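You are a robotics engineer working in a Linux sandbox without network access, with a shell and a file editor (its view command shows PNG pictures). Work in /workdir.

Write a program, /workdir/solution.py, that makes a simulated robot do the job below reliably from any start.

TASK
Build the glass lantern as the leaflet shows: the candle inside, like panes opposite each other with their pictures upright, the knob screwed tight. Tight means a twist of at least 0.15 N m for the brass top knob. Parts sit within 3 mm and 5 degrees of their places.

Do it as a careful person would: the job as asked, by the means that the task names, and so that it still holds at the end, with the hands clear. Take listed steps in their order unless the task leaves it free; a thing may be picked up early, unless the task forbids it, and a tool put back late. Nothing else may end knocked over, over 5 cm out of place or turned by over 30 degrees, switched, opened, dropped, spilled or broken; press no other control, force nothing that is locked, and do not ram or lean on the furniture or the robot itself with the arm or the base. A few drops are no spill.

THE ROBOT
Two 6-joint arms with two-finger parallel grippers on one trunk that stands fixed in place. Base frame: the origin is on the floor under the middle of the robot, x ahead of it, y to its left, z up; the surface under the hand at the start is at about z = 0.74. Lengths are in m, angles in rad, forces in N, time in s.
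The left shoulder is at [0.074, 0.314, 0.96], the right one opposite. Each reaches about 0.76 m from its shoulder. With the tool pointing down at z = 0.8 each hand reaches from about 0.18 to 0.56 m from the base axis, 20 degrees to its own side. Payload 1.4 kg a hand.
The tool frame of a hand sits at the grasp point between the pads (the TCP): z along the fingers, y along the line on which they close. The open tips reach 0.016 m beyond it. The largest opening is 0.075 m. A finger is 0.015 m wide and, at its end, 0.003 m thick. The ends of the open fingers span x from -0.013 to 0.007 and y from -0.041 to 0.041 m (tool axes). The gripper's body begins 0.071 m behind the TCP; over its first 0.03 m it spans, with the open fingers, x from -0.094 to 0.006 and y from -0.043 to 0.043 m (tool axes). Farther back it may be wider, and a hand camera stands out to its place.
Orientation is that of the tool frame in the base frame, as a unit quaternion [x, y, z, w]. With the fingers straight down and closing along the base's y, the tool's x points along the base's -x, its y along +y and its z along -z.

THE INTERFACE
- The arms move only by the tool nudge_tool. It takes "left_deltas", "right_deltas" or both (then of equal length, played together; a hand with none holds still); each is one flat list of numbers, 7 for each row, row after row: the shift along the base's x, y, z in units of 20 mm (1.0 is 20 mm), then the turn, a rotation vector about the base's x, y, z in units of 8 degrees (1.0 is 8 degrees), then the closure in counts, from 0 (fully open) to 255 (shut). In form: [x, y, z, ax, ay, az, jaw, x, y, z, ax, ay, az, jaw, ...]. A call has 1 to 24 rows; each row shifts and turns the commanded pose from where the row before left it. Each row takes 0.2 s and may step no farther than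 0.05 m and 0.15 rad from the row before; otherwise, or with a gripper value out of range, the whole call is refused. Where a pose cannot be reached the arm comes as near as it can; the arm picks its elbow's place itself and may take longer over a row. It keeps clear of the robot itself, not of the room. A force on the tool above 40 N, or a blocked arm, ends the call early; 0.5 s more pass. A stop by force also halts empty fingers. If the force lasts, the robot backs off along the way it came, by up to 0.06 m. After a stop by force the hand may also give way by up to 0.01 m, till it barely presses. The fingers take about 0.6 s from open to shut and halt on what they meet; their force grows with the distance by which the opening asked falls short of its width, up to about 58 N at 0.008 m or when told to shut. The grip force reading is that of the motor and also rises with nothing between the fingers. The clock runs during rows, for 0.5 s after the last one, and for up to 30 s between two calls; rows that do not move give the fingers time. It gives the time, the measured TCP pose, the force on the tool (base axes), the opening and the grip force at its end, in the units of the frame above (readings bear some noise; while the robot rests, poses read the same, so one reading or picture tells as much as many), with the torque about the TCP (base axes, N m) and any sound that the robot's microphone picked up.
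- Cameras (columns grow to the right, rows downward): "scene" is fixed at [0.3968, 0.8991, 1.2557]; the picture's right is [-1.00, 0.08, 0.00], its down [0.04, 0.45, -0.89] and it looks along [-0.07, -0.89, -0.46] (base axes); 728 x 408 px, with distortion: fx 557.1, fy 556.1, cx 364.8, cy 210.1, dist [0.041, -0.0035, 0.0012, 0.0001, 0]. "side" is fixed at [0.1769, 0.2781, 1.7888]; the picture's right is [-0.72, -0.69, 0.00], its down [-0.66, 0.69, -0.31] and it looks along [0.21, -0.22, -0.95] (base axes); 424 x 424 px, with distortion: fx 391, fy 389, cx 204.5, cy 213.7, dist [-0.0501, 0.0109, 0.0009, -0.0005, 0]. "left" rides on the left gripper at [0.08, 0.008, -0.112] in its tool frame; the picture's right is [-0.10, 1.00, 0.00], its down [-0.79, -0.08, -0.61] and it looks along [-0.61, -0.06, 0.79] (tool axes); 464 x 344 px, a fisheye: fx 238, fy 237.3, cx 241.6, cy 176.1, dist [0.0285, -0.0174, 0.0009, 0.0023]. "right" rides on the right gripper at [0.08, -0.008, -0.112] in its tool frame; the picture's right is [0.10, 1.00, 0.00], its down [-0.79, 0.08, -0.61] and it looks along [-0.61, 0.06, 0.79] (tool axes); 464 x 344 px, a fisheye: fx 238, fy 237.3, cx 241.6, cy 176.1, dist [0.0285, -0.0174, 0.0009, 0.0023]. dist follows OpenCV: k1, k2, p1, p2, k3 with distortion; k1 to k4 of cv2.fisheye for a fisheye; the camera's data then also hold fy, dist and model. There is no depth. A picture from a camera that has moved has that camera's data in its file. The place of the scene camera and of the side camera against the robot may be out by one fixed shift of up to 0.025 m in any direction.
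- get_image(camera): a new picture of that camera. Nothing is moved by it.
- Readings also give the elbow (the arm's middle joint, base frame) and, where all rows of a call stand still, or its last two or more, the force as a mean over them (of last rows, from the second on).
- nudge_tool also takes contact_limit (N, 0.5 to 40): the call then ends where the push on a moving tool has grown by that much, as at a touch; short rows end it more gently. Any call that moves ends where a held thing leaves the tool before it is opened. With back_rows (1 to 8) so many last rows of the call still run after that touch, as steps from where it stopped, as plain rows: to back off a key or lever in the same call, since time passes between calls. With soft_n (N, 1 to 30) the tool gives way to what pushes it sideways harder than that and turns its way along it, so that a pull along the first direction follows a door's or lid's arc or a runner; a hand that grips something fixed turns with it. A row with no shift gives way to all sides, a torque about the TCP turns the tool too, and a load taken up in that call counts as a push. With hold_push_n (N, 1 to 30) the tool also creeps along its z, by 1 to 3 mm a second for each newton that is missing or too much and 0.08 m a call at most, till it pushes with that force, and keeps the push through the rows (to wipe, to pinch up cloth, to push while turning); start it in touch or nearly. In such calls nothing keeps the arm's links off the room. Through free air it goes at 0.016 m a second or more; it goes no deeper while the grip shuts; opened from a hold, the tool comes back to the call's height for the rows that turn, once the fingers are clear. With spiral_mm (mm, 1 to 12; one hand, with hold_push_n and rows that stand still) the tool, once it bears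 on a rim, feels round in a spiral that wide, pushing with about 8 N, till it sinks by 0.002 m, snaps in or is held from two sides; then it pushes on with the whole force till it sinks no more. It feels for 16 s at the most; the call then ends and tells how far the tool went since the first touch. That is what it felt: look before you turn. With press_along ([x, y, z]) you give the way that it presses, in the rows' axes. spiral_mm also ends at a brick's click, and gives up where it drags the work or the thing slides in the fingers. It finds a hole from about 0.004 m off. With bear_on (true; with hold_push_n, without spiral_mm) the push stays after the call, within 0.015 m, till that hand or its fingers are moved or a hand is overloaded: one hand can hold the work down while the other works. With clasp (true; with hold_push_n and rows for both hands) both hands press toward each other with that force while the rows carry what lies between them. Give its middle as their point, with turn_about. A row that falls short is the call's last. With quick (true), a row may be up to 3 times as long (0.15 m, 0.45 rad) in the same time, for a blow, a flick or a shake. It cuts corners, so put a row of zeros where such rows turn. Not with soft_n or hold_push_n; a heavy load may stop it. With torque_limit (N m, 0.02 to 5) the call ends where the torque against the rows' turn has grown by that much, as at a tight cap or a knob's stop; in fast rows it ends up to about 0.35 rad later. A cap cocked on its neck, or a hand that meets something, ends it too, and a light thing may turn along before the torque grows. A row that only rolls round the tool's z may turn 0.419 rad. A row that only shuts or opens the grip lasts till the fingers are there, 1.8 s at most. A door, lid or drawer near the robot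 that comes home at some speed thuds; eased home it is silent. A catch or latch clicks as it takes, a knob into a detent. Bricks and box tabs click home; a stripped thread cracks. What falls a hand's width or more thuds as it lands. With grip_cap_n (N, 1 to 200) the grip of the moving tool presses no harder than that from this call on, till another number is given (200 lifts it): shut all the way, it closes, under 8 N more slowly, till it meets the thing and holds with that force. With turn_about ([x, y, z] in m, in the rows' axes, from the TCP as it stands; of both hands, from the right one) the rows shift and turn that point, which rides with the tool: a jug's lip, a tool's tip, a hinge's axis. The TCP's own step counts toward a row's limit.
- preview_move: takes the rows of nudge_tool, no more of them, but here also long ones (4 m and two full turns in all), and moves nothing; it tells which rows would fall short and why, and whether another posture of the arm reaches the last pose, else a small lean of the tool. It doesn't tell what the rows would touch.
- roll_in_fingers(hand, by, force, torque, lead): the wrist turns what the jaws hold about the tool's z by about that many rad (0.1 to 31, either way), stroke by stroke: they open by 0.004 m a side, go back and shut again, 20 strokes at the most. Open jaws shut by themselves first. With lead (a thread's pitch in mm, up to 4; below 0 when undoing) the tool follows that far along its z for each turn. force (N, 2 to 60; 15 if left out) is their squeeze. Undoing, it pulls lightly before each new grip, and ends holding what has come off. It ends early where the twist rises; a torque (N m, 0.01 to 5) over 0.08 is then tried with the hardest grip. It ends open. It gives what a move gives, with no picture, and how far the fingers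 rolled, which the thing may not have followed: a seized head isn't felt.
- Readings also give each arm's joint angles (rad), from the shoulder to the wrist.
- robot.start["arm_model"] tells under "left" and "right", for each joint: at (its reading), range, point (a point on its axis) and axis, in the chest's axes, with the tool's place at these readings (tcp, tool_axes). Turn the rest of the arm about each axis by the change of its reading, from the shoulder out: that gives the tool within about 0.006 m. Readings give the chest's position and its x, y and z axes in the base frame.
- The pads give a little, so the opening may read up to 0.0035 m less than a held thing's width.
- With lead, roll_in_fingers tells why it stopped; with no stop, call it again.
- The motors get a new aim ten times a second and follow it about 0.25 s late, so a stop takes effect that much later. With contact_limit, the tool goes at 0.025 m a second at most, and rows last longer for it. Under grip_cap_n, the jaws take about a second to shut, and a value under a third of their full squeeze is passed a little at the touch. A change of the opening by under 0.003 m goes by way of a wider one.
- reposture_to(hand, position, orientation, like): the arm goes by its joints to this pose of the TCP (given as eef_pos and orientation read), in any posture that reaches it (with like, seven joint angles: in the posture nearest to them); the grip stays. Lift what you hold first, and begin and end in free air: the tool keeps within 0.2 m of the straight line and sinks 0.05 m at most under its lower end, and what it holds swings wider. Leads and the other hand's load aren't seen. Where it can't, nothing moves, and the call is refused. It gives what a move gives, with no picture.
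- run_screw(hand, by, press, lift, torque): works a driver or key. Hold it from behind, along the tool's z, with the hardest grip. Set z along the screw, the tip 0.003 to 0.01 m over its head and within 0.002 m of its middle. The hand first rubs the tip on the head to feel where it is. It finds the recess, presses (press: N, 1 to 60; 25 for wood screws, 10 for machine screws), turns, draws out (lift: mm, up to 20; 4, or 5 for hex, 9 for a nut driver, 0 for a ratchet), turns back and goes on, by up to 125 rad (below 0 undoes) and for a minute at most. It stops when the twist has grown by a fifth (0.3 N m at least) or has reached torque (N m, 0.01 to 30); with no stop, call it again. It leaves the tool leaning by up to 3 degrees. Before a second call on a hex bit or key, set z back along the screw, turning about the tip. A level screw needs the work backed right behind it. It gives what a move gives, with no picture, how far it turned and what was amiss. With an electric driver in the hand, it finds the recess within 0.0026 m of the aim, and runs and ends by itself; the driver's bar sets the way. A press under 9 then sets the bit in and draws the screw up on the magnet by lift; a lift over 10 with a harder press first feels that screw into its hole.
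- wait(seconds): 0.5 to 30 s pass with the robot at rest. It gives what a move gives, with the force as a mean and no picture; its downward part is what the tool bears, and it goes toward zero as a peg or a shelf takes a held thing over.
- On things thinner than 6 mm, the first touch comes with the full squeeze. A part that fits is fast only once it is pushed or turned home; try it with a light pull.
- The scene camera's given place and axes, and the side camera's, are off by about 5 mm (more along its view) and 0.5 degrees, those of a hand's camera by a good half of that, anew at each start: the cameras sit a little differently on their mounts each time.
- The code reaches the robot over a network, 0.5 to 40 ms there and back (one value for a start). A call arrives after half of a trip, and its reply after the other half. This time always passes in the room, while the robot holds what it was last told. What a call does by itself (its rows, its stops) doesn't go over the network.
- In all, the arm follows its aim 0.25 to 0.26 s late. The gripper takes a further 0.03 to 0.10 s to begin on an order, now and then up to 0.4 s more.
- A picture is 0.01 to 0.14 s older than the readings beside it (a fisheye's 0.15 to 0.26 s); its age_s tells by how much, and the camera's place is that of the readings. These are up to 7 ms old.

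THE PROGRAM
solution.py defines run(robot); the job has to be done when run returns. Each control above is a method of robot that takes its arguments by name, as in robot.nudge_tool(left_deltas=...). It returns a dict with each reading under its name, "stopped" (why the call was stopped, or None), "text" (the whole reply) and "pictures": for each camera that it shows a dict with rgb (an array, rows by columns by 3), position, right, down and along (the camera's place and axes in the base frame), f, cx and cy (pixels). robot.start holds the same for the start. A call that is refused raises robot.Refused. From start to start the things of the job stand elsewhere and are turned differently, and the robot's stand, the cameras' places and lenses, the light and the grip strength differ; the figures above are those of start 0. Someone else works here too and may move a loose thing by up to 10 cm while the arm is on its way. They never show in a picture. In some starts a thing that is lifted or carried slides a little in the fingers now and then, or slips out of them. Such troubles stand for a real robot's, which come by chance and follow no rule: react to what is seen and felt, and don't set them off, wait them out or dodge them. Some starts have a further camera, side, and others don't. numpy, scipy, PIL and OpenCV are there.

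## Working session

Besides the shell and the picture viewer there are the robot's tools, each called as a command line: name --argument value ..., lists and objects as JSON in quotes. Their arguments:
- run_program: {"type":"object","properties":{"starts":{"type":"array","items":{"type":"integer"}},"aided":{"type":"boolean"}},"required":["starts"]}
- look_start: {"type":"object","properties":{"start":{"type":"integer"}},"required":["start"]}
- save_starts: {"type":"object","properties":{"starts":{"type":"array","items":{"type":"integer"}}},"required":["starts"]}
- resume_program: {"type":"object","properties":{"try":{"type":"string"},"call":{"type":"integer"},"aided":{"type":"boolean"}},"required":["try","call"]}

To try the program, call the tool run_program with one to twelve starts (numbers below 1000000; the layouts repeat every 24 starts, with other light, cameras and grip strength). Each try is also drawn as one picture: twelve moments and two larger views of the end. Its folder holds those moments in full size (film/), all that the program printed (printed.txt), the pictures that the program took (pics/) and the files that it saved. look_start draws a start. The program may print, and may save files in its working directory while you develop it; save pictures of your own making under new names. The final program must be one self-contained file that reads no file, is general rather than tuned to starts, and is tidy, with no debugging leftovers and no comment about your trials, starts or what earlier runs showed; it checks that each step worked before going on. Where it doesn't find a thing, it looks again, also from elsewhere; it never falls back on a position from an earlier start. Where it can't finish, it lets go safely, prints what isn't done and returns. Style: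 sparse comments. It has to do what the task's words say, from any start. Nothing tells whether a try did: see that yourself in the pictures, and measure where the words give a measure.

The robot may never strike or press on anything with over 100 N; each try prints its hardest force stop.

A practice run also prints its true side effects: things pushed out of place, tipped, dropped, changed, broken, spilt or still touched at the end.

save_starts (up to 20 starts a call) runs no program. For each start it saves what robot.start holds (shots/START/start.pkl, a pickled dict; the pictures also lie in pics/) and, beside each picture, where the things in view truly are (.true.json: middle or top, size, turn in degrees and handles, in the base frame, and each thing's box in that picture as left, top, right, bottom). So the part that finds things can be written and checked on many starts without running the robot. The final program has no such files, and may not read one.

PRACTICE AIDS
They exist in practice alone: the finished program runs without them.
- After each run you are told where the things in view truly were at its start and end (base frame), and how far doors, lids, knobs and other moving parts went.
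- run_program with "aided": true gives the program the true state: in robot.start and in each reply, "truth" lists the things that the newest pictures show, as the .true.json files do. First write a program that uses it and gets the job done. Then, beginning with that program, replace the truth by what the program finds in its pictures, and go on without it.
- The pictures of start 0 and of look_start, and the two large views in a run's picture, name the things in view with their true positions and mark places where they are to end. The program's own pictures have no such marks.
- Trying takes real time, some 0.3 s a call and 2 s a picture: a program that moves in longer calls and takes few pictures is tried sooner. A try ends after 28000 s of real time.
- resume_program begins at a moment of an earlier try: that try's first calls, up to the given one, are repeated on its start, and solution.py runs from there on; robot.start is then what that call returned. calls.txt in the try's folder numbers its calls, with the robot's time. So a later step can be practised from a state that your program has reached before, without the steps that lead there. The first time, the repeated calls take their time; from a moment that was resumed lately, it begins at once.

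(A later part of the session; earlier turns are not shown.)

```bash
cd /workdir; cat src/g_bench.py
```

```text
# ---------------------------------------------------------------- the bench

# Hand poses: the arm's inward swing, radius, height, and the hand's inward turn, outward tilt and roll (degrees).
SURVEY = [(-25, 0.28, 0.97, 0, -10, 0), (-15, 0.44, 0.96, 0, 20, 0), (0, 0.36, 0.96, 50, 0, 0), (15, 0.44, 0.96, 0, 20, 0),
          (20, 0.26, 0.97, 0, -10, 0), (42, 0.46, 0.96, 0, 25, 0), (45, 0.4, 0.96, -60, 10, -20), (50, 0.36, 0.96, 40, -10, 20)]
PARKED = (-45, 0.2, 0.98, 0, 0, 0)
RACK_ROW = (-0.096, -0.032, 0.032, 0.096)


def spot(arm, swing, radius, height, turn, tilt, roll):
    a = -arm.side * rad(swing)
    R = rz(a - arm.side * rad(turn)) @ ry(-rad(tilt)) @ rx(arm.side * rad(roll)) @ DOWN
    return pose(R, [0.06 + radius * np.cos(a), 0.3 * arm.side + radius * np.sin(a), height])


def fixture(name, *bodies):
    shape = Shape(None, 1)
    shape.solids = [Solid(points) for points in bodies]
    return Thing(name, shape, np.eye(4))


class Hand:
    """Points that stand for a hand and what it holds, each with the room that it needs."""

    def __init__(self, jaw, shape=None, grip=None):
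        fine = [FINGER_RIND[s] + s * jaw / 2 * Y for s in (-1, 1)] + ([apply(grip, shape.rind)] if shape else [])
        self.points = np.vstack(fine + [HAND_RIND])
        self.room = np.r_[np.zeros(sum(map(len, fine))), np.full(len(HAND_RIND), 0.005), np.full(4, 0.05)]


class Bench:
    """Both arms, what they know of the things on the table, and their ways among them."""

    def __init__(self, robot):
        self.robot, self.random = robot, np.random.default_rng(0)
        self.left, self.right = self.arms = Arm(robot, 'left'), Arm(robot, 'right')
        self.left.other, self.right.other = self.right, self.left
        self.calibration, self.surveyed, self.placed = None, False, False
        self.things, self.boards = [], []
        self.fixtures = [fixture('trunk', corners((-0.3, -0.425, 0.79), (0.155, 0.425, 0.85)), corners((-0.2, -0.1, 0.8), (0.1, 0.1, 1.5)))]

    # ---- moving

    def limbs(self, arm, q):
        joints = apply(arm.frame, chain(arm.side, q + arm.errors[:6])[0])
        return np.array([joints[2] + t * (joints[3] - joints[2]) for t in (0.5, 0.75, 1)] + [joints[4]])

    def clearance(self, arm, q, hand, skip=None, alone=True):
        """The least gap, up to 3 cm, between the arm at these joint readings and anything else; alone, the other arm is parked."""
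        points = np.vstack([apply(arm.tool(q), hand.points), self.limbs(arm, q)])
        joints, _, tool = chain(arm.side, q)
        own = norm(np.linspace(joints[1], joints[2], 12) - apply(tool, CAMERA.centre), axis=1).min() - 0.066
        least = min(0.03, own, (points[:, 2] - hand.room).min() - TABLE)
        low, high = points[:-4].min(0) - 0.04, points[:-4].max(0) + 0.04
        for thing in self.things + self.boards + self.fixtures:
            box = apply(thing.pose, thing.shape.hull)
            if thing not in (skip, arm.held) and (box.min(0) < high).all() and (box.max(0) > low).all():
                least = min(least, (thing.distance(points) - hand.room).min())
        other = arm.other
        if not alone and norm(other.tool()[:3, 3] - (low + high) / 2) < 0.5:
            bulk = np.vstack([self.limbs(other, other.q), apply(other.tool(), np.array([[-0.05, 0, -0.11], [0.06, 0, -0.12], [0, 0, -0.03]]))])
            least = min(least, (norm(points[:, None] - bulk, axis=2).min(1) - hand.room).min() - 0.07)
        return least

    @staticmethod
    def steps(arm, a, b, stride):
        A, M, B = (chain(arm.side, q)[2] for q in (a, (a + b) / 2, b))
        length = norm((A - M)[:3, 3]) + norm((B - M)[:3, 3])
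        count = int(max(length / stride, norm(b - a) / (3 * stride))) + 1
        return [a + (b - a) * (k + 1) / count for k in range(count)]

    def route(self, arm, goal):
        """Joint readings to pass through so that nothing is touched."""
        hand = Hand(max(arm.opening, arm.jaw), arm.held and arm.held.shape, arm.grip)
        ends = [(q, self.clearance(arm, q, hand, alone=False) - 0.002) for q in (arm.q, goal)]

        def clear(q):
            return self.clearance(arm, q, hand, alone=False) > min([0.02] + [gap + 0.04 * max(0, norm(q - end) - 0.04) for end, gap in ends])

        def free(a, b):
            steps = self.steps(arm, a, b, 0.012)
            return all(clear(steps[k]) for k in self.random.permutation(len(steps)))

        if free(arm.q, goal):
            return [goal]
        trees = [[arm.q]], [[goal]]
        for k in range(600):
            own, other = trees[k % 2], trees[1 - k % 2]
            centre = arm.q + (goal - arm.q) * self.random.uniform() if k % 3 else own[0][0]
            q = np.clip(centre + self.random.normal(0, 0.12 + k / 1200, 6) - [0, 0.08, 0.08, -0.1, 0, 0], LOWEST + [0.05, 0.05, 0.25, 0.05, 0.05, 0.05], HIGHEST - 0.05)
            nearest = min(own, key=lambda way: norm(way[-1] - q))
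            if clear(q) and free(nearest[-1], q):
                own.append(nearest + [q])
                for way in sorted(other, key=lambda way: norm(way[-1] - q))[:2]:
                    if free(q, way[-1]):
                        way = (own[-1] + way[::-1])[::-1 if k % 2 else 1]
                        for i in range(len(way) - 2, 0, -1):
                            way = way[:i] + way[i + 1:] if free(way[i - 1], way[i + 1]) else way
                        return way[1:]
        raise Trouble('no free way for the %s arm' % arm.name)

    def travel(self, arm, T, alone=True):
        goal = arm.solve(T)
        if leeway(goal) < -0.03:
            raise Trouble('out of reach for the %s arm' % arm.name)
        if alone and not arm.other.parked:
            self.park(arm.other)
        arm.parked, way = False, [arm.q] + self.route(arm, goal)
        path = []
        for a, b in zip(way, way[1:]):
            path += self.steps(arm, a, b, 0.02 if arm.held else 0.035) + [b]
        if not arm.follow(path):
            raise Trouble('the %s arm was stopped on its way' % arm.name)

    def park(self, arm):
        self.travel(arm, spot(arm, *PARKED), alone=False)
        arm.parked = True

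    # ---- looking

    def others(self, thing):
        return [other for other in self.things + self.boards[:1] if other is not thing and norm(other.middle - thing.middle) < 0.3]

    def viewpoints(self, arm, things, distances, rises, worth=lambda way: 1):
        """Hand poses from which the things show well, the best first; worth rates the direction towards the camera."""
        centre, found = np.mean([thing.middle for thing in things], 0), []
        homeward = np.arctan2(0.3 * arm.side - centre[1], 0.06 - centre[0])
        marks = [(apply(thing.pose, thing.shape.rind[::len(thing.shape.rind) // 25]), self.others(thing)) for thing in things]
        for swing, rise, distance in itertools.product(rad(np.arange(-90, 91, 18)), rad(rises), distances):
            way = rz(homeward + swing) @ ry(-rise) @ X
            eye, shown = centre + distance * way, None
            for roll in rad([0, -45, 45, -90, 90]):
                R = rot(roll * way) @ rz(homeward + swing + np.pi) @ ry(rise - rad(73)) @ DOWN
                T = pose(R, eye - R @ arm.mount[:3, 3])
                q = arm.solve(T)
                if leeway(q) > 0.05:
                    shown = shown or [~hidden(points, eye, others) for points, others in marks]
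                    view = arm.foresee(q)
                    seen = [(view.sees(points) & free).mean() for (points, _), free in zip(marks, shown)]
                    found.append(((min(seen) + np.mean(seen)) * worth(way) / np.sqrt(distance) - abs(roll) / 30, T))
        hand = Hand(FULL_OPENING, arm.held and arm.held.shape, arm.grip)
        return (T for _, T in sorted(found, key=lambda item: -item[0]) if self.clearance(arm, arm.solve(T), hand) > 0.02)

    def look_at(self, arm, things, distance, count):
        """Pictures of the things from different sides."""
        views, tried, arm.jaw = [], [], arm.jaw if arm.held else FULL_OPENING
        for T in self.viewpoints(arm, things, (distance, 1.2 * distance), (40, 55, 70), lambda way: 1 + way[2] / 2):
            if all(norm((T @ arm.mount)[:3, 3] - eye) > 0.3 * distance for eye in tried):
                tried.append((T @ arm.mount)[:3, 3])
                with contextlib.suppress(Trouble):
                    self.travel(arm, T)
                    views.append(arm.look())
                if len(views) == count or len(tried) > count + 3:
                    break
        return views

    def nearest_arm(self, thing):
        return min((arm for arm in self.arms if not arm.held), key=lambda arm: norm(arm.middle - thing.middle))

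    def resight(self, thing, views, half=0.008):
        """Refits a loose thing near its known place; tells whether it is there."""
        shape, others = thing.shape, self.others(thing)
        starts = [levelled(thing.pose) if lean(thing.pose) < 0.08 and shape not in PANES else thing.pose]
        starts += resting(shape, thing.middle, self.boards) if shape.folds > 4 and len(views) > 1 else []
        fit = search(views, shape, starts, half, None, others) if views else None
        if not fit or fit.score < 0.25:
            return False
        found = wick_up(views, fit.pose) if shape is CANDLE and lean(fit.pose) > 1 and len(views) > 1 else fit.pose
        thing.pose, thing.lost = aligned(found, thing.pose, shape.folds), False
        return True

    def inspect(self, thing):
        return self.resight(thing, self.look_at(self.nearest_arm(thing), [thing], 0.13 + 0.5 * norm(np.ptp(thing.shape.hull, axis=0)), 2))

    def sweep(self, arm):
        """Pictures of the arm's side of the table, from new places each time."""
        jitter, views, arm.jaw, arm.swept = arm.swept, [], FULL_OPENING, True
        for place in SURVEY:
            T = spot(arm, *place + jitter * self.random.uniform(-1, 1, 6) * [8, 0.02, 0, 10, 0, 0])
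            if self.clearance(arm, arm.solve(T), Hand(FULL_OPENING)) > 0.02 and leeway(arm.solve(T)) > -0.03:
                with contextlib.suppress(Trouble):
                    self.travel(arm, T)
                    views.append(arm.look())
        return views

    def locate(self, thing, views):
        """Searches the views for a thing that may lie anywhere; tells whether something like it shows."""
        others = [other for other in self.things if other is not thing and not other.lost]
        fit = find_part(views, thing.shape, others, self.boards, self.depth)
        if fit and fit.score > 0.15:
            thing.pose = fit.pose
        return bool(fit and fit.score > 0.15)

    def refit_boards(self, views):
        """Follows the boards, and with the rack what stands in it."""
        for board in self.boards:
            near = showing(views, board.shape, board.pose, 4, least=0.3)
            fit = near and search(near, board.shape, [board.pose], 0.11, [0.01, 0.01, 0.001, 0.003, 0.003, 0.1])
            if fit and fit.score > 0.3:
                for thing in self.posts + self.panes:
                    if thing.seat is None and lean(thing.pose) < 0.2 and board.distance(thing.pose[:3, 3]) < 0.002:
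                        thing.pose = fit.pose @ inv(board.pose) @ thing.pose
                board.pose = fit.pose

    def find(self, thing):
        """Looks for a lost thing: near its last place first, then all over the table."""
        views = self.look_at(self.nearest_arm(thing), [thing], 0.27, 3)
        for arm in [None] + [arm for arm in self.arms if not arm.held] * 2:
            views += self.sweep(arm) if arm else []
            self.refit_boards(views)
            if self.resight(thing, showing(views, thing.shape, thing.pose, 3, self.others(thing), 0.3)) and self.inspect(thing):
                return
            if self.locate(thing, views) and self.inspect(thing):
                return
        thing.lose('cannot be found')

    def calibrate(self, views):
        """Finds the plinth and the roof, and from their sightings the errors of both arms."""
        self.calibration, self.plinth, self.roof, sightings = Calibration(self.arms), Thing('plinth', PLINTH), Thing('roof', ROOF), []
        for arm in self.arms:
            own = [view for view in views if view.arm is arm]
            arm.find_fingers(own[:5])
            arm.tint = table_tint(own)
            for place in blobs(own, 'dark', TABLE + 0.024, 0.14, 3):
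                for view in showing(own, PLINTH, shift(*place[:2], TABLE), 5, least=0.7):
                    fits = [(sight_slab(view, thing.shape, place, 0.04), thing) for thing in (self.plinth, self.roof)]
                    fit, thing = max(fits, key=lambda item: item[0].match)
                    if fit.match > 0.78 and fit.count > 200:
                        sightings.append((view, thing, fit))
        for view, thing, fit in sorted(sightings, key=lambda item: (item[1] is self.roof, -item[2].match)):
            if thing.pose is None or norm((fit.pose - thing.pose)[:3, 3]) < 0.1:
                self.calibration.add(view, thing, fit)
        for view in views:
            view.place()
        if self.plinth.pose is None or self.roof.pose is None:
            raise Trouble('the plinth or the roof does not show')

    def survey(self):
        """Looks over the table with both hands and finds all parts."""
        views = self.sweep(self.left) + self.sweep(self.right)
        self.calibrate(views)
        self.boards = [Thing(name, shape, fit.pose) for name, shape, fit in zip(('rack', 'board'), (RACK, BOARD), find_boards(views))]
        rack = self.boards[0].pose
        self.posts = [Thing('post', POST, rack @ shift(x, -0.08, 0.018)) for x in RACK_ROW]
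        self.panes = [Thing('pane', PANES[0], rack @ pose(ry(0.05) @ rz(np.pi / 2), [x, 0.04, 0.006])) for x in RACK_ROW]
        self.things = [self.plinth, self.roof] + self.posts + self.panes
        oranges = []
        for pane in self.panes:
            near = showing(views, pane.shape, pane.pose, 3, self.others(pane), 0.2)
            oranges.append(np.subtract(*[filling(near, shape, pane.pose, others=self.others(pane))[0] for shape in PANES]))
        for k in np.argsort(oranges)[:2]:
            self.panes[k].shape = PANES[1]
        x, y = rack[0, 3], rack[1, 3] - 0.3
        self.depth = x - 0.21, x + 0.24
        wedge = [(x + dx, y + dy, z) for dx, z in ((0.19, TABLE), (0.39, TABLE), (0.39, 1.01)) for dy in (-0.25, 0.25)]
        self.fixtures[1:] = [fixture('leaflet', wedge)]
        small = [Thing(*kind, shift(x, y, TABLE)) for kind in (('cup', CUP), ('candle', CANDLE), ('cowl', COWL), ('knob', KNOB))]
        self.cup, self.candle, self.cowl, self.knob = small
        for thing in small:
            thing.lost = not self.locate(thing, views)
            self.things.append(thing)
        for thing in sorted(small, key=lambda thing: thing.middle[1]):
            thing.lost = thing.lost or not self.inspect(thing)
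        self.surveyed = True
```

```bash
cd /workdir; cat src/d_arm.py src/e_calib.py src/f_find.py
```

```text
# ---------------------------------------------------------------- arms

# Sections of a finger: z, the far end of its x, and its inner and outer y.
FINGER = [[(0.016, -0.011, 0, 0.003), (-0.0085, -0.025, 0, 0.0065)],
          [(-0.0085, -0.025, 0, 0.0065), (-0.023, -0.035, 0, 0.012), (-0.05, -0.053, 0, 0.023), (-0.066, -0.066, 0, 0.023)],
          [(0.008, -0.015, 0.002, 0.004), (-0.023, -0.048, 0.002, 0.009)],
          [(-0.023, -0.048, 0.002, 0.009), (-0.046, -0.094, 0.002, 0.016), (-0.066, -0.094, 0.002, 0.023)]]
FINGERS = {side: [Solid([(x, side * y, z) for z, far, *ys in part for x in (far, 0.007) for y in ys]) for part in FINGER] for side in (-1, 1)}
BODY = Solid(corners((-0.094, -0.046, -0.16), (0.01, 0.046, -0.066)))
CAMERA = Solid(corners((0.06, -0.03, -0.145), (0.11, 0.03, -0.1)))
FULL_OPENING = 0.075
FRICTION = np.array([1.6, 5.5, 1.5, 1, 2.6, 2.3]) * 1e-3  # how far each joint stays behind its aim

# What the motors do not read: joint offsets, sag per N m, the camera's twist about the TCP, the whole arm's twist.
USUAL_ERRORS = np.array([0, 0, 0, 0, 0, 0, 0, 1.1, -0.5, 10, 19, 25, 0, 0, 0, 0, -2.5, 0, 0, 0, 2, 0, -19, 0]) * 1e-3
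ERROR_SPREAD = np.array([8, 9, 7, 50, 30, 40, 1, 0.4, 0.5, 5, 6, 20, 0.5, 0.6, 0.5, 4, 3.5, 10, 1.2, 1.5, 1, 2.5, 3.5, 1]) * 1e-3


FINGER_RIND = {side: np.vstack([part.rind(step) for part, step in zip(FINGERS[side], (0.005, 0.012, 0.007, 0.01))]) for side in (-1, 1)}
HAND_RIND = np.vstack([BODY.rind(0.016), CAMERA.rind(0.014)])


def hand_solids(tool, opening, own):
    """What a hand hides from its own camera, or from the other one."""
    fingers = [(FINGERS[side][:2 if own else 4], tool @ shift(0, side * opening / 2, 0), 8e-4 if own else 0.003) for side in (-1, 1)]
    return fingers + [([BODY] if own else [BODY, CAMERA], tool, 0.006)]


def finger_outline(opening):
    shape = Shape(None, 1)
    strokes = [((7.5, 2.5, 11), (7.5, 5.7, -7.5), 8), ((7.5, 10.7, -23), (7.5, 19.8, -45), 8), ((7.5, 22.5, -53), (7.5, 22.3, -64), 4),
               ((-13.1, 0, 8), (-37.9, 0, -30), 14), ((7.5, 0.8, 12.9), (7.5, 2.2, 12.9), 2)]
    for side, (a, b, count) in itertools.product((-1, 1), strokes):
        a, b = ((np.array(p) / 1000 + opening / 2 * Y) * [1, side, 1] for p in (a, b))
        shape.line(a, b, X, step=norm(a - b) / count)
    return shape


class Arm:
    """One arm: its calibration, its motions in true poses, and its camera."""

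    def __init__(self, robot, name):
        self.robot, self.name, self.side = robot, name, 1 if name == 'left' else -1
        self.set_errors(USUAL_ERRORS)
        self.read(robot.start)
        self.aim = self.goal = self.q
        self.sag, self.drag = np.zeros((2, 6))
        self.parked = self.swept = self.engaged = False
        self.jaw, self.width, self.tint = FULL_OPENING, 0, np.zeros(2)
        self.other = self.held = self.grip = self.plan = self.sighted = None
        self.lens = picture = robot.start['pictures'][name]
        axes = Rotation.from_matrix(np.c_[picture['right'], picture['down'], picture['along']]).as_matrix()
        self.mount = inv(chain(self.side, self.q)[2]) @ pose(axes, picture['position'])

    def read(self, reply):
        self.q = np.delete(reply[self.name + '_joint angles'], 2)
        self.opening = reply[self.name + '_opening']
        self.force, self.torque = np.array(reply[self.name + '_ft_force']), np.array(reply[self.name + '_ft_torque'])

    def set_errors(self, errors):
        self.errors, self.middle = errors, np.array([0.33, 0.3 * self.side, 0.88])
        self.home = joints_for(self.side, pose(DOWN, self.middle)) + errors[:6]
        self.frame = shift(*self.middle) @ twist(errors[18:]) @ shift(*-chain(self.side, self.home)[2][:3, 3])

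    def true(self, q):
        return q + self.errors[:6] + self.errors[6:12] * sag_torques(self.side, q)

    def tool(self, q=None):
        return self.frame @ chain(self.side, self.true(self.q if q is None else q))[2]

    def solve(self, T):
        """The joint readings at which the tool truly has this pose."""
        q = joints_for(self.side, inv(self.frame) @ T) - self.errors[:6]
        return q if leeway(q) < -0.2 else 2 * q + self.errors[:6] - self.true(q)

    def send(self, aims, **options):
        """Runs through joint aims; tells whether all of them were carried out."""
        closure = float(np.clip(255 * (1 - self.jaw / FULL_OPENING), 0, 255))
        rows, reached = [], []
        for a, b in zip([self.aim] + aims, aims):
            A, B = (chain(self.side, q)[2] for q in (a, b))
            count = int(max(norm((B - A)[:3, 3]) / 0.045, norm(rotvec(B[:3, :3] @ A[:3, :3].T)) / 0.14)) + 1
            rows += [[*(B - A)[:3, 3] / 0.02 / count, *rotvec(B[:3, :3] @ A[:3, :3].T) / rad(8) / count, closure]] * count
            reached += [a + (b - a) * (k + 1) / count for k in range(count)]
        for first in range(0, len(rows), 24):
            reply = self.robot.nudge_tool(**{self.name + '_deltas': np.ravel(rows[first:first + 24]).tolist()}, **options)
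            self.aim = reached[first:first + 24][-1]
            self.read(reply)
            if self.held:
                self.held.pose = self.tool() @ self.grip
            short = reply['stopped'] or 'out of reach' in reply['text']
            if short:
                self.aim = self.goal = self.q
            if short and self.held:
                self.read(self.robot.wait(seconds=1))
            if self.held and (self.opening < 0.4 * self.width or 'left the tool' in reply['text']):
                thing, self.held = self.held, None
                thing.lose('slipped out of the fingers')
            if short:
                return False
        return True

    def follow(self, path, loaded=False, rest=1, **options):
        """Follows joint readings, making up for sag and friction; in contact (loaded), for the sag last seen in free air."""
        if not loaded:
            change = self.aim - self.q - FRICTION * self.drag - self.sag
            self.sag, self.goal = self.sag + change * (0.65 if norm(change) < 0.035 else 1), self.q
        aims = []
        for q in path:
            self.drag, self.goal = np.clip(self.drag + (q - self.goal) / 0.003, -1, 1), q
            aims.append(np.clip(q + self.sag + FRICTION * self.drag, LOWEST, HIGHEST))
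        return self.send(aims + aims[-1:] * rest, **options)

    def line(self, A, B, step):
        turn = norm(rotvec(A[:3, :3].T @ B[:3, :3]))
        count = int(max(norm((B - A)[:3, 3]) / step, turn / min(0.1, 6 * step))) + 1
        poses = [blend(A, B, (k + 1) / count) for k in range(count)]
        solved = [np.clip(self.solve(T), LOWEST, HIGHEST) for T in poses]
        if max(norm(untwist(inv(T) @ self.tool(q)) * [1, 1, 1, 0.1, 0.1, 0.1]) for T, q in zip(poses, solved)) > 0.007:
            raise Trouble('a straight move is out of reach')
        return solved

    def slide(self, T, step=0.01, loaded=False, **options):
        return self.follow(self.line(self.tool(self.goal if loaded else self.q), T, step), loaded, **options)

    def settle(self, T, within=0.001, tip=np.zeros(3)):
        """Corrects until a point of the tool lies where this pose has it; the height matters less."""
        for _ in range(8):
            off = apply(self.tool(), tip) - apply(T, tip)
            if norm(off[:2]) < within and abs(off[2]) < within + 0.001:
                break
            self.slide(T)

    def set_jaw(self, opening, **options):
        self.jaw = opening
        self.send([self.aim] * 3, **options)

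    def look(self):
        return View(self.robot.get_image(camera=self.name)['pictures'][self.name], self)

    def foresee(self, q):
        """The view that the camera would have at these joint readings, with the jaws open."""
        view = View(self.lens, self)
        view.q, view.opening = q, self.opening if self.held else FULL_OPENING
        view.place()
        return view

    def find_fingers(self, views):
        """Corrects the camera's place on the hand by where the fingers show."""
        offsets = []
        for view in views:
            view.blockers, shape = [], finger_outline(view.opening)
            fits = [Fit([view], shape, view.tool, [0.003] * 3 + [1e-5] * 3, 6, seed=view.tool @ shift(x, y, 0))
                    for x in (-0.004, 0, 0.004) for y in (-0.002, 0.002)]
            offsets.append((inv(view.tool) @ max(fits, key=lambda fit: fit.match).pose)[:3, 3])
        self.mount = shift(*-np.median(offsets, 0)) @ self.mount
        for view in views:
            view.place()


# ---------------------------------------------------------------- calibration

class Calibration:
    """Least squares for both arms' errors and the poses of the things that they have sighted."""

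    def __init__(self, arms):
        self.arms, self.marks, self.sightings = arms, [], []
        self.cov = np.diag(np.tile(ERROR_SPREAD, 2) ** 2)

    def terms(self, view, mark, seen, noise):
        """Error of one sighting, its slopes against all unknowns, and its covariance."""
        arm, W = view.arm, self.marks[mark][0]
        points, axes, tool = chain(arm.side, arm.true(view.q))
        back, tool = adjoint(inv(W)), arm.frame @ tool
        joints = adjoint(inv(W) @ arm.frame) @ np.c_[np.cross(points, axes), axes].T
        points, axes, home = chain(arm.side, arm.home)
        offsets = joints - back[:, :3] @ np.cross(axes, home[:3, 3] - points).T
        J, first = np.zeros((6, 48 + 6 * len(self.marks))), 24 * self.arms.index(arm)
        J[:, first:first + 24] = np.c_[offsets, joints * sag_torques(arm.side, view.q), back @ adjoint(tool), back @ adjoint(shift(*arm.middle))]
        J[:, 48 + 6 * mark:54 + 6 * mark] = -np.eye(6)
        error = untwist(inv(W) @ tool @ twist(arm.errors[12:18]) @ arm.mount @ seen)
        return error, J, noise + 0.0012 ** 2 * joints @ joints.T

    def add(self, view, thing, fit):
        """Takes in a sighting; a thing that is not where it was counts as a new mark."""
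        seen = inv(view.pose) @ fit.pose
        noise = np.linalg.inv(fit.info + 1e-2 * np.eye(6))
        if thing.mark is not None:
            turn = inv(fit.pose) @ aligned(fit.pose, self.marks[thing.mark][0], 4)
            seen, noise = seen @ turn, adjoint(inv(turn)) @ noise @ adjoint(inv(turn)).T
            error, J, cov = self.terms(view, thing.mark, seen, noise)
            if error @ np.linalg.solve(cov + J @ self.cov @ J.T + np.diag([1e-3] * 3 + [5e-3] * 3) ** 2, error) > 40:
                thing.mark = None
        if thing.mark is None:
            thing.mark = len(self.marks)
            self.marks.append([view.pose @ seen, thing.shape is PLINTH])
        self.sightings.append((view, thing.mark, seen, noise))
        for _ in range(2):
            self.improve()
        thing.pose = self.marks[thing.mark][0]

    def improve(self):
        H = np.diag(np.r_[np.tile(ERROR_SPREAD, 2) ** -2, np.ones(6 * len(self.marks))])
        b = H @ np.r_[USUAL_ERRORS - self.arms[0].errors, USUAL_ERRORS - self.arms[1].errors, np.zeros(6 * len(self.marks))]
        for k, (W, on_table) in enumerate(self.marks):
            if on_table:
                index, weight = 48 + 6 * k + np.array([2, 3, 4]), np.array([0.0005, 0.002, 0.002]) ** -2
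                H[index, index] += weight
                b[index] += weight * [TABLE - W[2, 3], -W[2, 1], W[2, 0]]
        for sighting in self.sightings:
            error, J, cov = self.terms(*sighting)
            weight = np.linalg.inv(cov)
            weight /= 1 + (error @ weight @ error / 30 if sighting is not self.sightings[-1] else 0)
            H += J.T @ weight @ J
            b -= J.T @ weight @ error
        self.cov = np.linalg.inv(H)
        step = self.cov @ b
        for arm, part in zip(self.arms, step[:48].reshape(2, 24)):
            arm.set_errors(arm.errors + part)
        for mark, part in zip(self.marks, step[48:].reshape(-1, 6)):
            mark[0] = mark[0] @ twist(part)


# ---------------------------------------------------------------- finding things

class Thing:
    def __init__(self, name, shape, T=None):
        self.name, self.shape, self.pose = name, shape, T
        self.mark = self.seat = None
        self.play, self.lost, self.done = np.eye(4), False, False

    def lose(self, how):
        self.seat, self.play, self.lost, self.done = None, np.eye(4), True, False
        raise Trouble('the %s %s' % (self.name, how))

    @property
    def middle(self):
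        return apply(self.pose, self.shape.middle)

    def distance(self, points):
        local = apply(inv(self.pose), np.atleast_2d(points))
        return np.min([solid.distance(local) for solid in self.shape.solids], 0)


def grid(half, step):
    line = np.arange(-round(half / step), round(half / step) + 1) * step
    return np.array(list(itertools.product(line, line, [0])))


def blobs(views, colour, height, size, count, depth=(0.15, 0.75)):
    """The places on a level plane where the views show the most distinct patches of this colour and size."""
    xs, ys = np.arange(*depth, 0.005), np.arange(-0.72, 0.7, 0.005)
    cells = np.stack(np.meshgrid(xs, ys, [height], indexing='ij'), -1).reshape(len(xs), len(ys), 3)
    total, weight = np.zeros((2, len(xs), len(ys)))
    for view in views:
        seen = view.sees(cells.reshape(-1, 3)).reshape(total.shape) / (0.3 + norm(cells - view.eye, axis=2)) ** 4
        total += seen * view.sample(view.mask(colour), view.project(cells))
        weight += seen
    inner, outer = (cv2.GaussianBlur(total, (0, 0), s) / (cv2.GaussianBlur(weight, (0, 0), s) + 1) for s in (60 * size, 160 * size))
    contrast = inner - outer
    peaks = np.argwhere((contrast >= cv2.dilate(contrast, np.ones((5, 5)))) & (contrast > 0.04))
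    return [cells[i, j] for i, j in sorted(peaks, key=lambda p: -contrast[tuple(p)])[:count]]


def filling(views, shape, T, shifts=np.zeros((1, 3)), others=()):
    """How well the shape's colour fills it in all views; middling where none of them tells."""
    scores, shown = np.moveaxis([view.fill(shape, T, shifts, others) for view in views], 1, 0)
    return ((scores * shown).sum(0) + 0.04) / (shown.sum(0) + 0.1)


def showing(views, shape, T, count, others=(), least=0.5):
    """The views that show the shape best."""
    shown = [view.fill(shape, T, np.zeros((1, 3)), others)[1][0] for view in views]
    order = np.argsort([-part ** 2 / norm(view.eye - T[:3, 3]) for part, view in zip(shown, views)])
    return [views[i] for i in order[:count] if shown[i] > least]


def rest_spread(shape, T):
    """How closely a resting part's pose is known beforehand; panes lean in their slots."""
    if lean(T) < 0.08:
        return [0.004, 0.004, 2e-4, 0.03 if shape in PANES else 0.006, 0.006, 0.05]
    return [0.004, 0.004, 0.002, 0.03, 0.03, 0.05]


def search(views, shape, guesses, half, spread, others=()):
    """The best fit among some guesses, each of which may be off sideways by up to half; upright is likelier than lying."""
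    found = []
    for T in guesses:
        for shifts in (grid(half, half / 4), grid(half / 4, half / 8)):
            scores = filling(views, shape, T, shifts, others) - 0.01 * norm(shifts, axis=1) / half
            T = shift(*shifts[scores.argmax()]) @ T
        found.append((scores.max(), T))
    stances = collections.defaultdict(list)
    for _, T in sorted(found, key=lambda item: -item[0]):
        stances[np.searchsorted([0.08, 1], lean(T))].append(T)
    fits = [Fit(views, shape, T, spread or rest_spread(shape, T), 8, others) for kind in stances.values() for T in kind[:2]]
    for fit in fits:
        fit.fill = filling(views, shape, fit.pose, others=others)[0]
        fit.score = fit.match * max(fit.fill, 0) * (1 - 0.1 * lean(fit.pose))
    return max(fits, key=lambda fit: fit.score)


def yaws(place, foot):
    return [pose(rz(a), [*place[:2], foot]) for a in np.arange(6) * np.pi / 12]


def lying(shape):
    return pose(ry(np.pi / 2), shape.bounds[1][0] * Z) @ shift(*-shape.middle)


def resting(shape, place, boards):
    """The ways in which a part may rest at a place: on the table, on a board, across its edge or on its side."""
    if shape in (PLINTH, ROOF):
        return yaws(place, TABLE + 0.012 * (shape is ROOF))
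    board = min(boards, key=lambda board: board.distance(place)[0])
    local, half = apply(inv(board.pose), place)[:2], board.shape.bounds[1]
    beyond = abs(local) - half[:2]
    gap = norm(beyond.clip(0)) + min(beyond.max(), 0)
    way = np.sign(local) * (beyond.clip(0) if gap > 0 else beyond == beyond.max())
    height, foot = shape.bounds[1][2], shape.hull[shape.hull[:, 2] < 1e-4, 0].max()
    level = shift(*place[:2], TABLE + half[2] * (gap < 0))
    found = [level @ S @ lying(shape) for S in turns(12 if shape is KNOB else 24)[:12] if shape in (KNOB, CANDLE, POST)]
    if shape.folds > 4:
        found += [shift(*place[:2], z) for z in [TABLE] * int(gap > foot - 0.008) + [TABLE + half[2]] * int(gap < 0.008)]
    if shape.folds > 4 and -0.008 < gap < foot + 0.012:
        tilt = np.arcsin(min(0.7, half[2] / (foot + np.clip(gap - 0.15 * height, 0, foot))))
        R = rz(heading(board.pose) + np.arctan2(way[1], way[0])) @ ry(tilt)
        found.append(pose(R, [*(place - R[:, 2] * height / 2)[:2], TABLE + foot * np.sin(tilt)]))
    return found


def wick_up(views, T):
    """A lying candle's pose, or the same end for end, whichever has the thin line of the wick at its top."""
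    def wick_shows(U):
        wick, total = np.outer(np.linspace(0.0385, 0.0415, 4), Z), 0
        for view in views:
            seen = view.sees(apply(U, wick)) & CANDLE.unhidden(wick, apply(inv(U), view.eye))
            lines = [cv2.morphologyEx(view.rgb[..., 1], kind, np.ones((5, 5))) for kind in (cv2.MORPH_BLACKHAT, cv2.MORPH_TOPHAT)]
            lines = cv2.dilate(np.maximum(*lines), np.ones((3, 3)))
            total += (view.sample(lines, view.project(apply(U, wick))[None])[0] * seen).sum()
        return total

    return max((T, T @ pose(rx(np.pi), 2 * CANDLE.middle)), key=wick_shows)


def sight_slab(view, shape, place, half):
    """The plinth or the roof near a place, in a view whose pose is known only roughly."""
    return search([view], shape, resting(shape, place, ()), half, [0.02] * 3 + [0.1] * 3)


def find_part(views, shape, others, boards, depth):
    """The best fit of a part anywhere on the table, or None."""
    size, fits = max(0.025, 2 * shape.bounds[1][0]), []
    places = blobs(views, shape.colour, TABLE + 0.02, size, 12, depth) * (shape not in PANES)
    for place in [p for p in places if all(thing.distance(p) > 0.004 for thing in others)][:4]:
        near = showing(views, shape, shift(*place[:2], TABLE + 0.006), 4, others)
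        if near:
            spread = [0.004, 0.004, 0.002, 0.1, 0.1, 0.1] if shape is ROOF else None
            fits.append(search(near, shape, resting(shape, place, boards), 0.01 + 0.05 * np.ptp(shape.hull, axis=0).max(), spread, others))
            if fits[-1].score > 0.45:
                break
    return max(fits, key=lambda fit: fit.score, default=None)


def find_boards(views):
    """The rack on the left and the plain board on the right."""
    found = []
    for shape, place in zip((RACK, BOARD), sorted(blobs(views, 'board', TABLE + 0.015, 0.25, 2), key=lambda p: -p[1])):
        T = shift(*place[:2], TABLE)
        near = showing(views, shape, T, 5, least=0.3)
        found.append(search(near, shape, [T @ pose(rz(a)) for a in rad([-6, 0, 6])], 0.06, [0.01, 0.01, 0.002, 0.003, 0.003, 0.05]))
    return found
```

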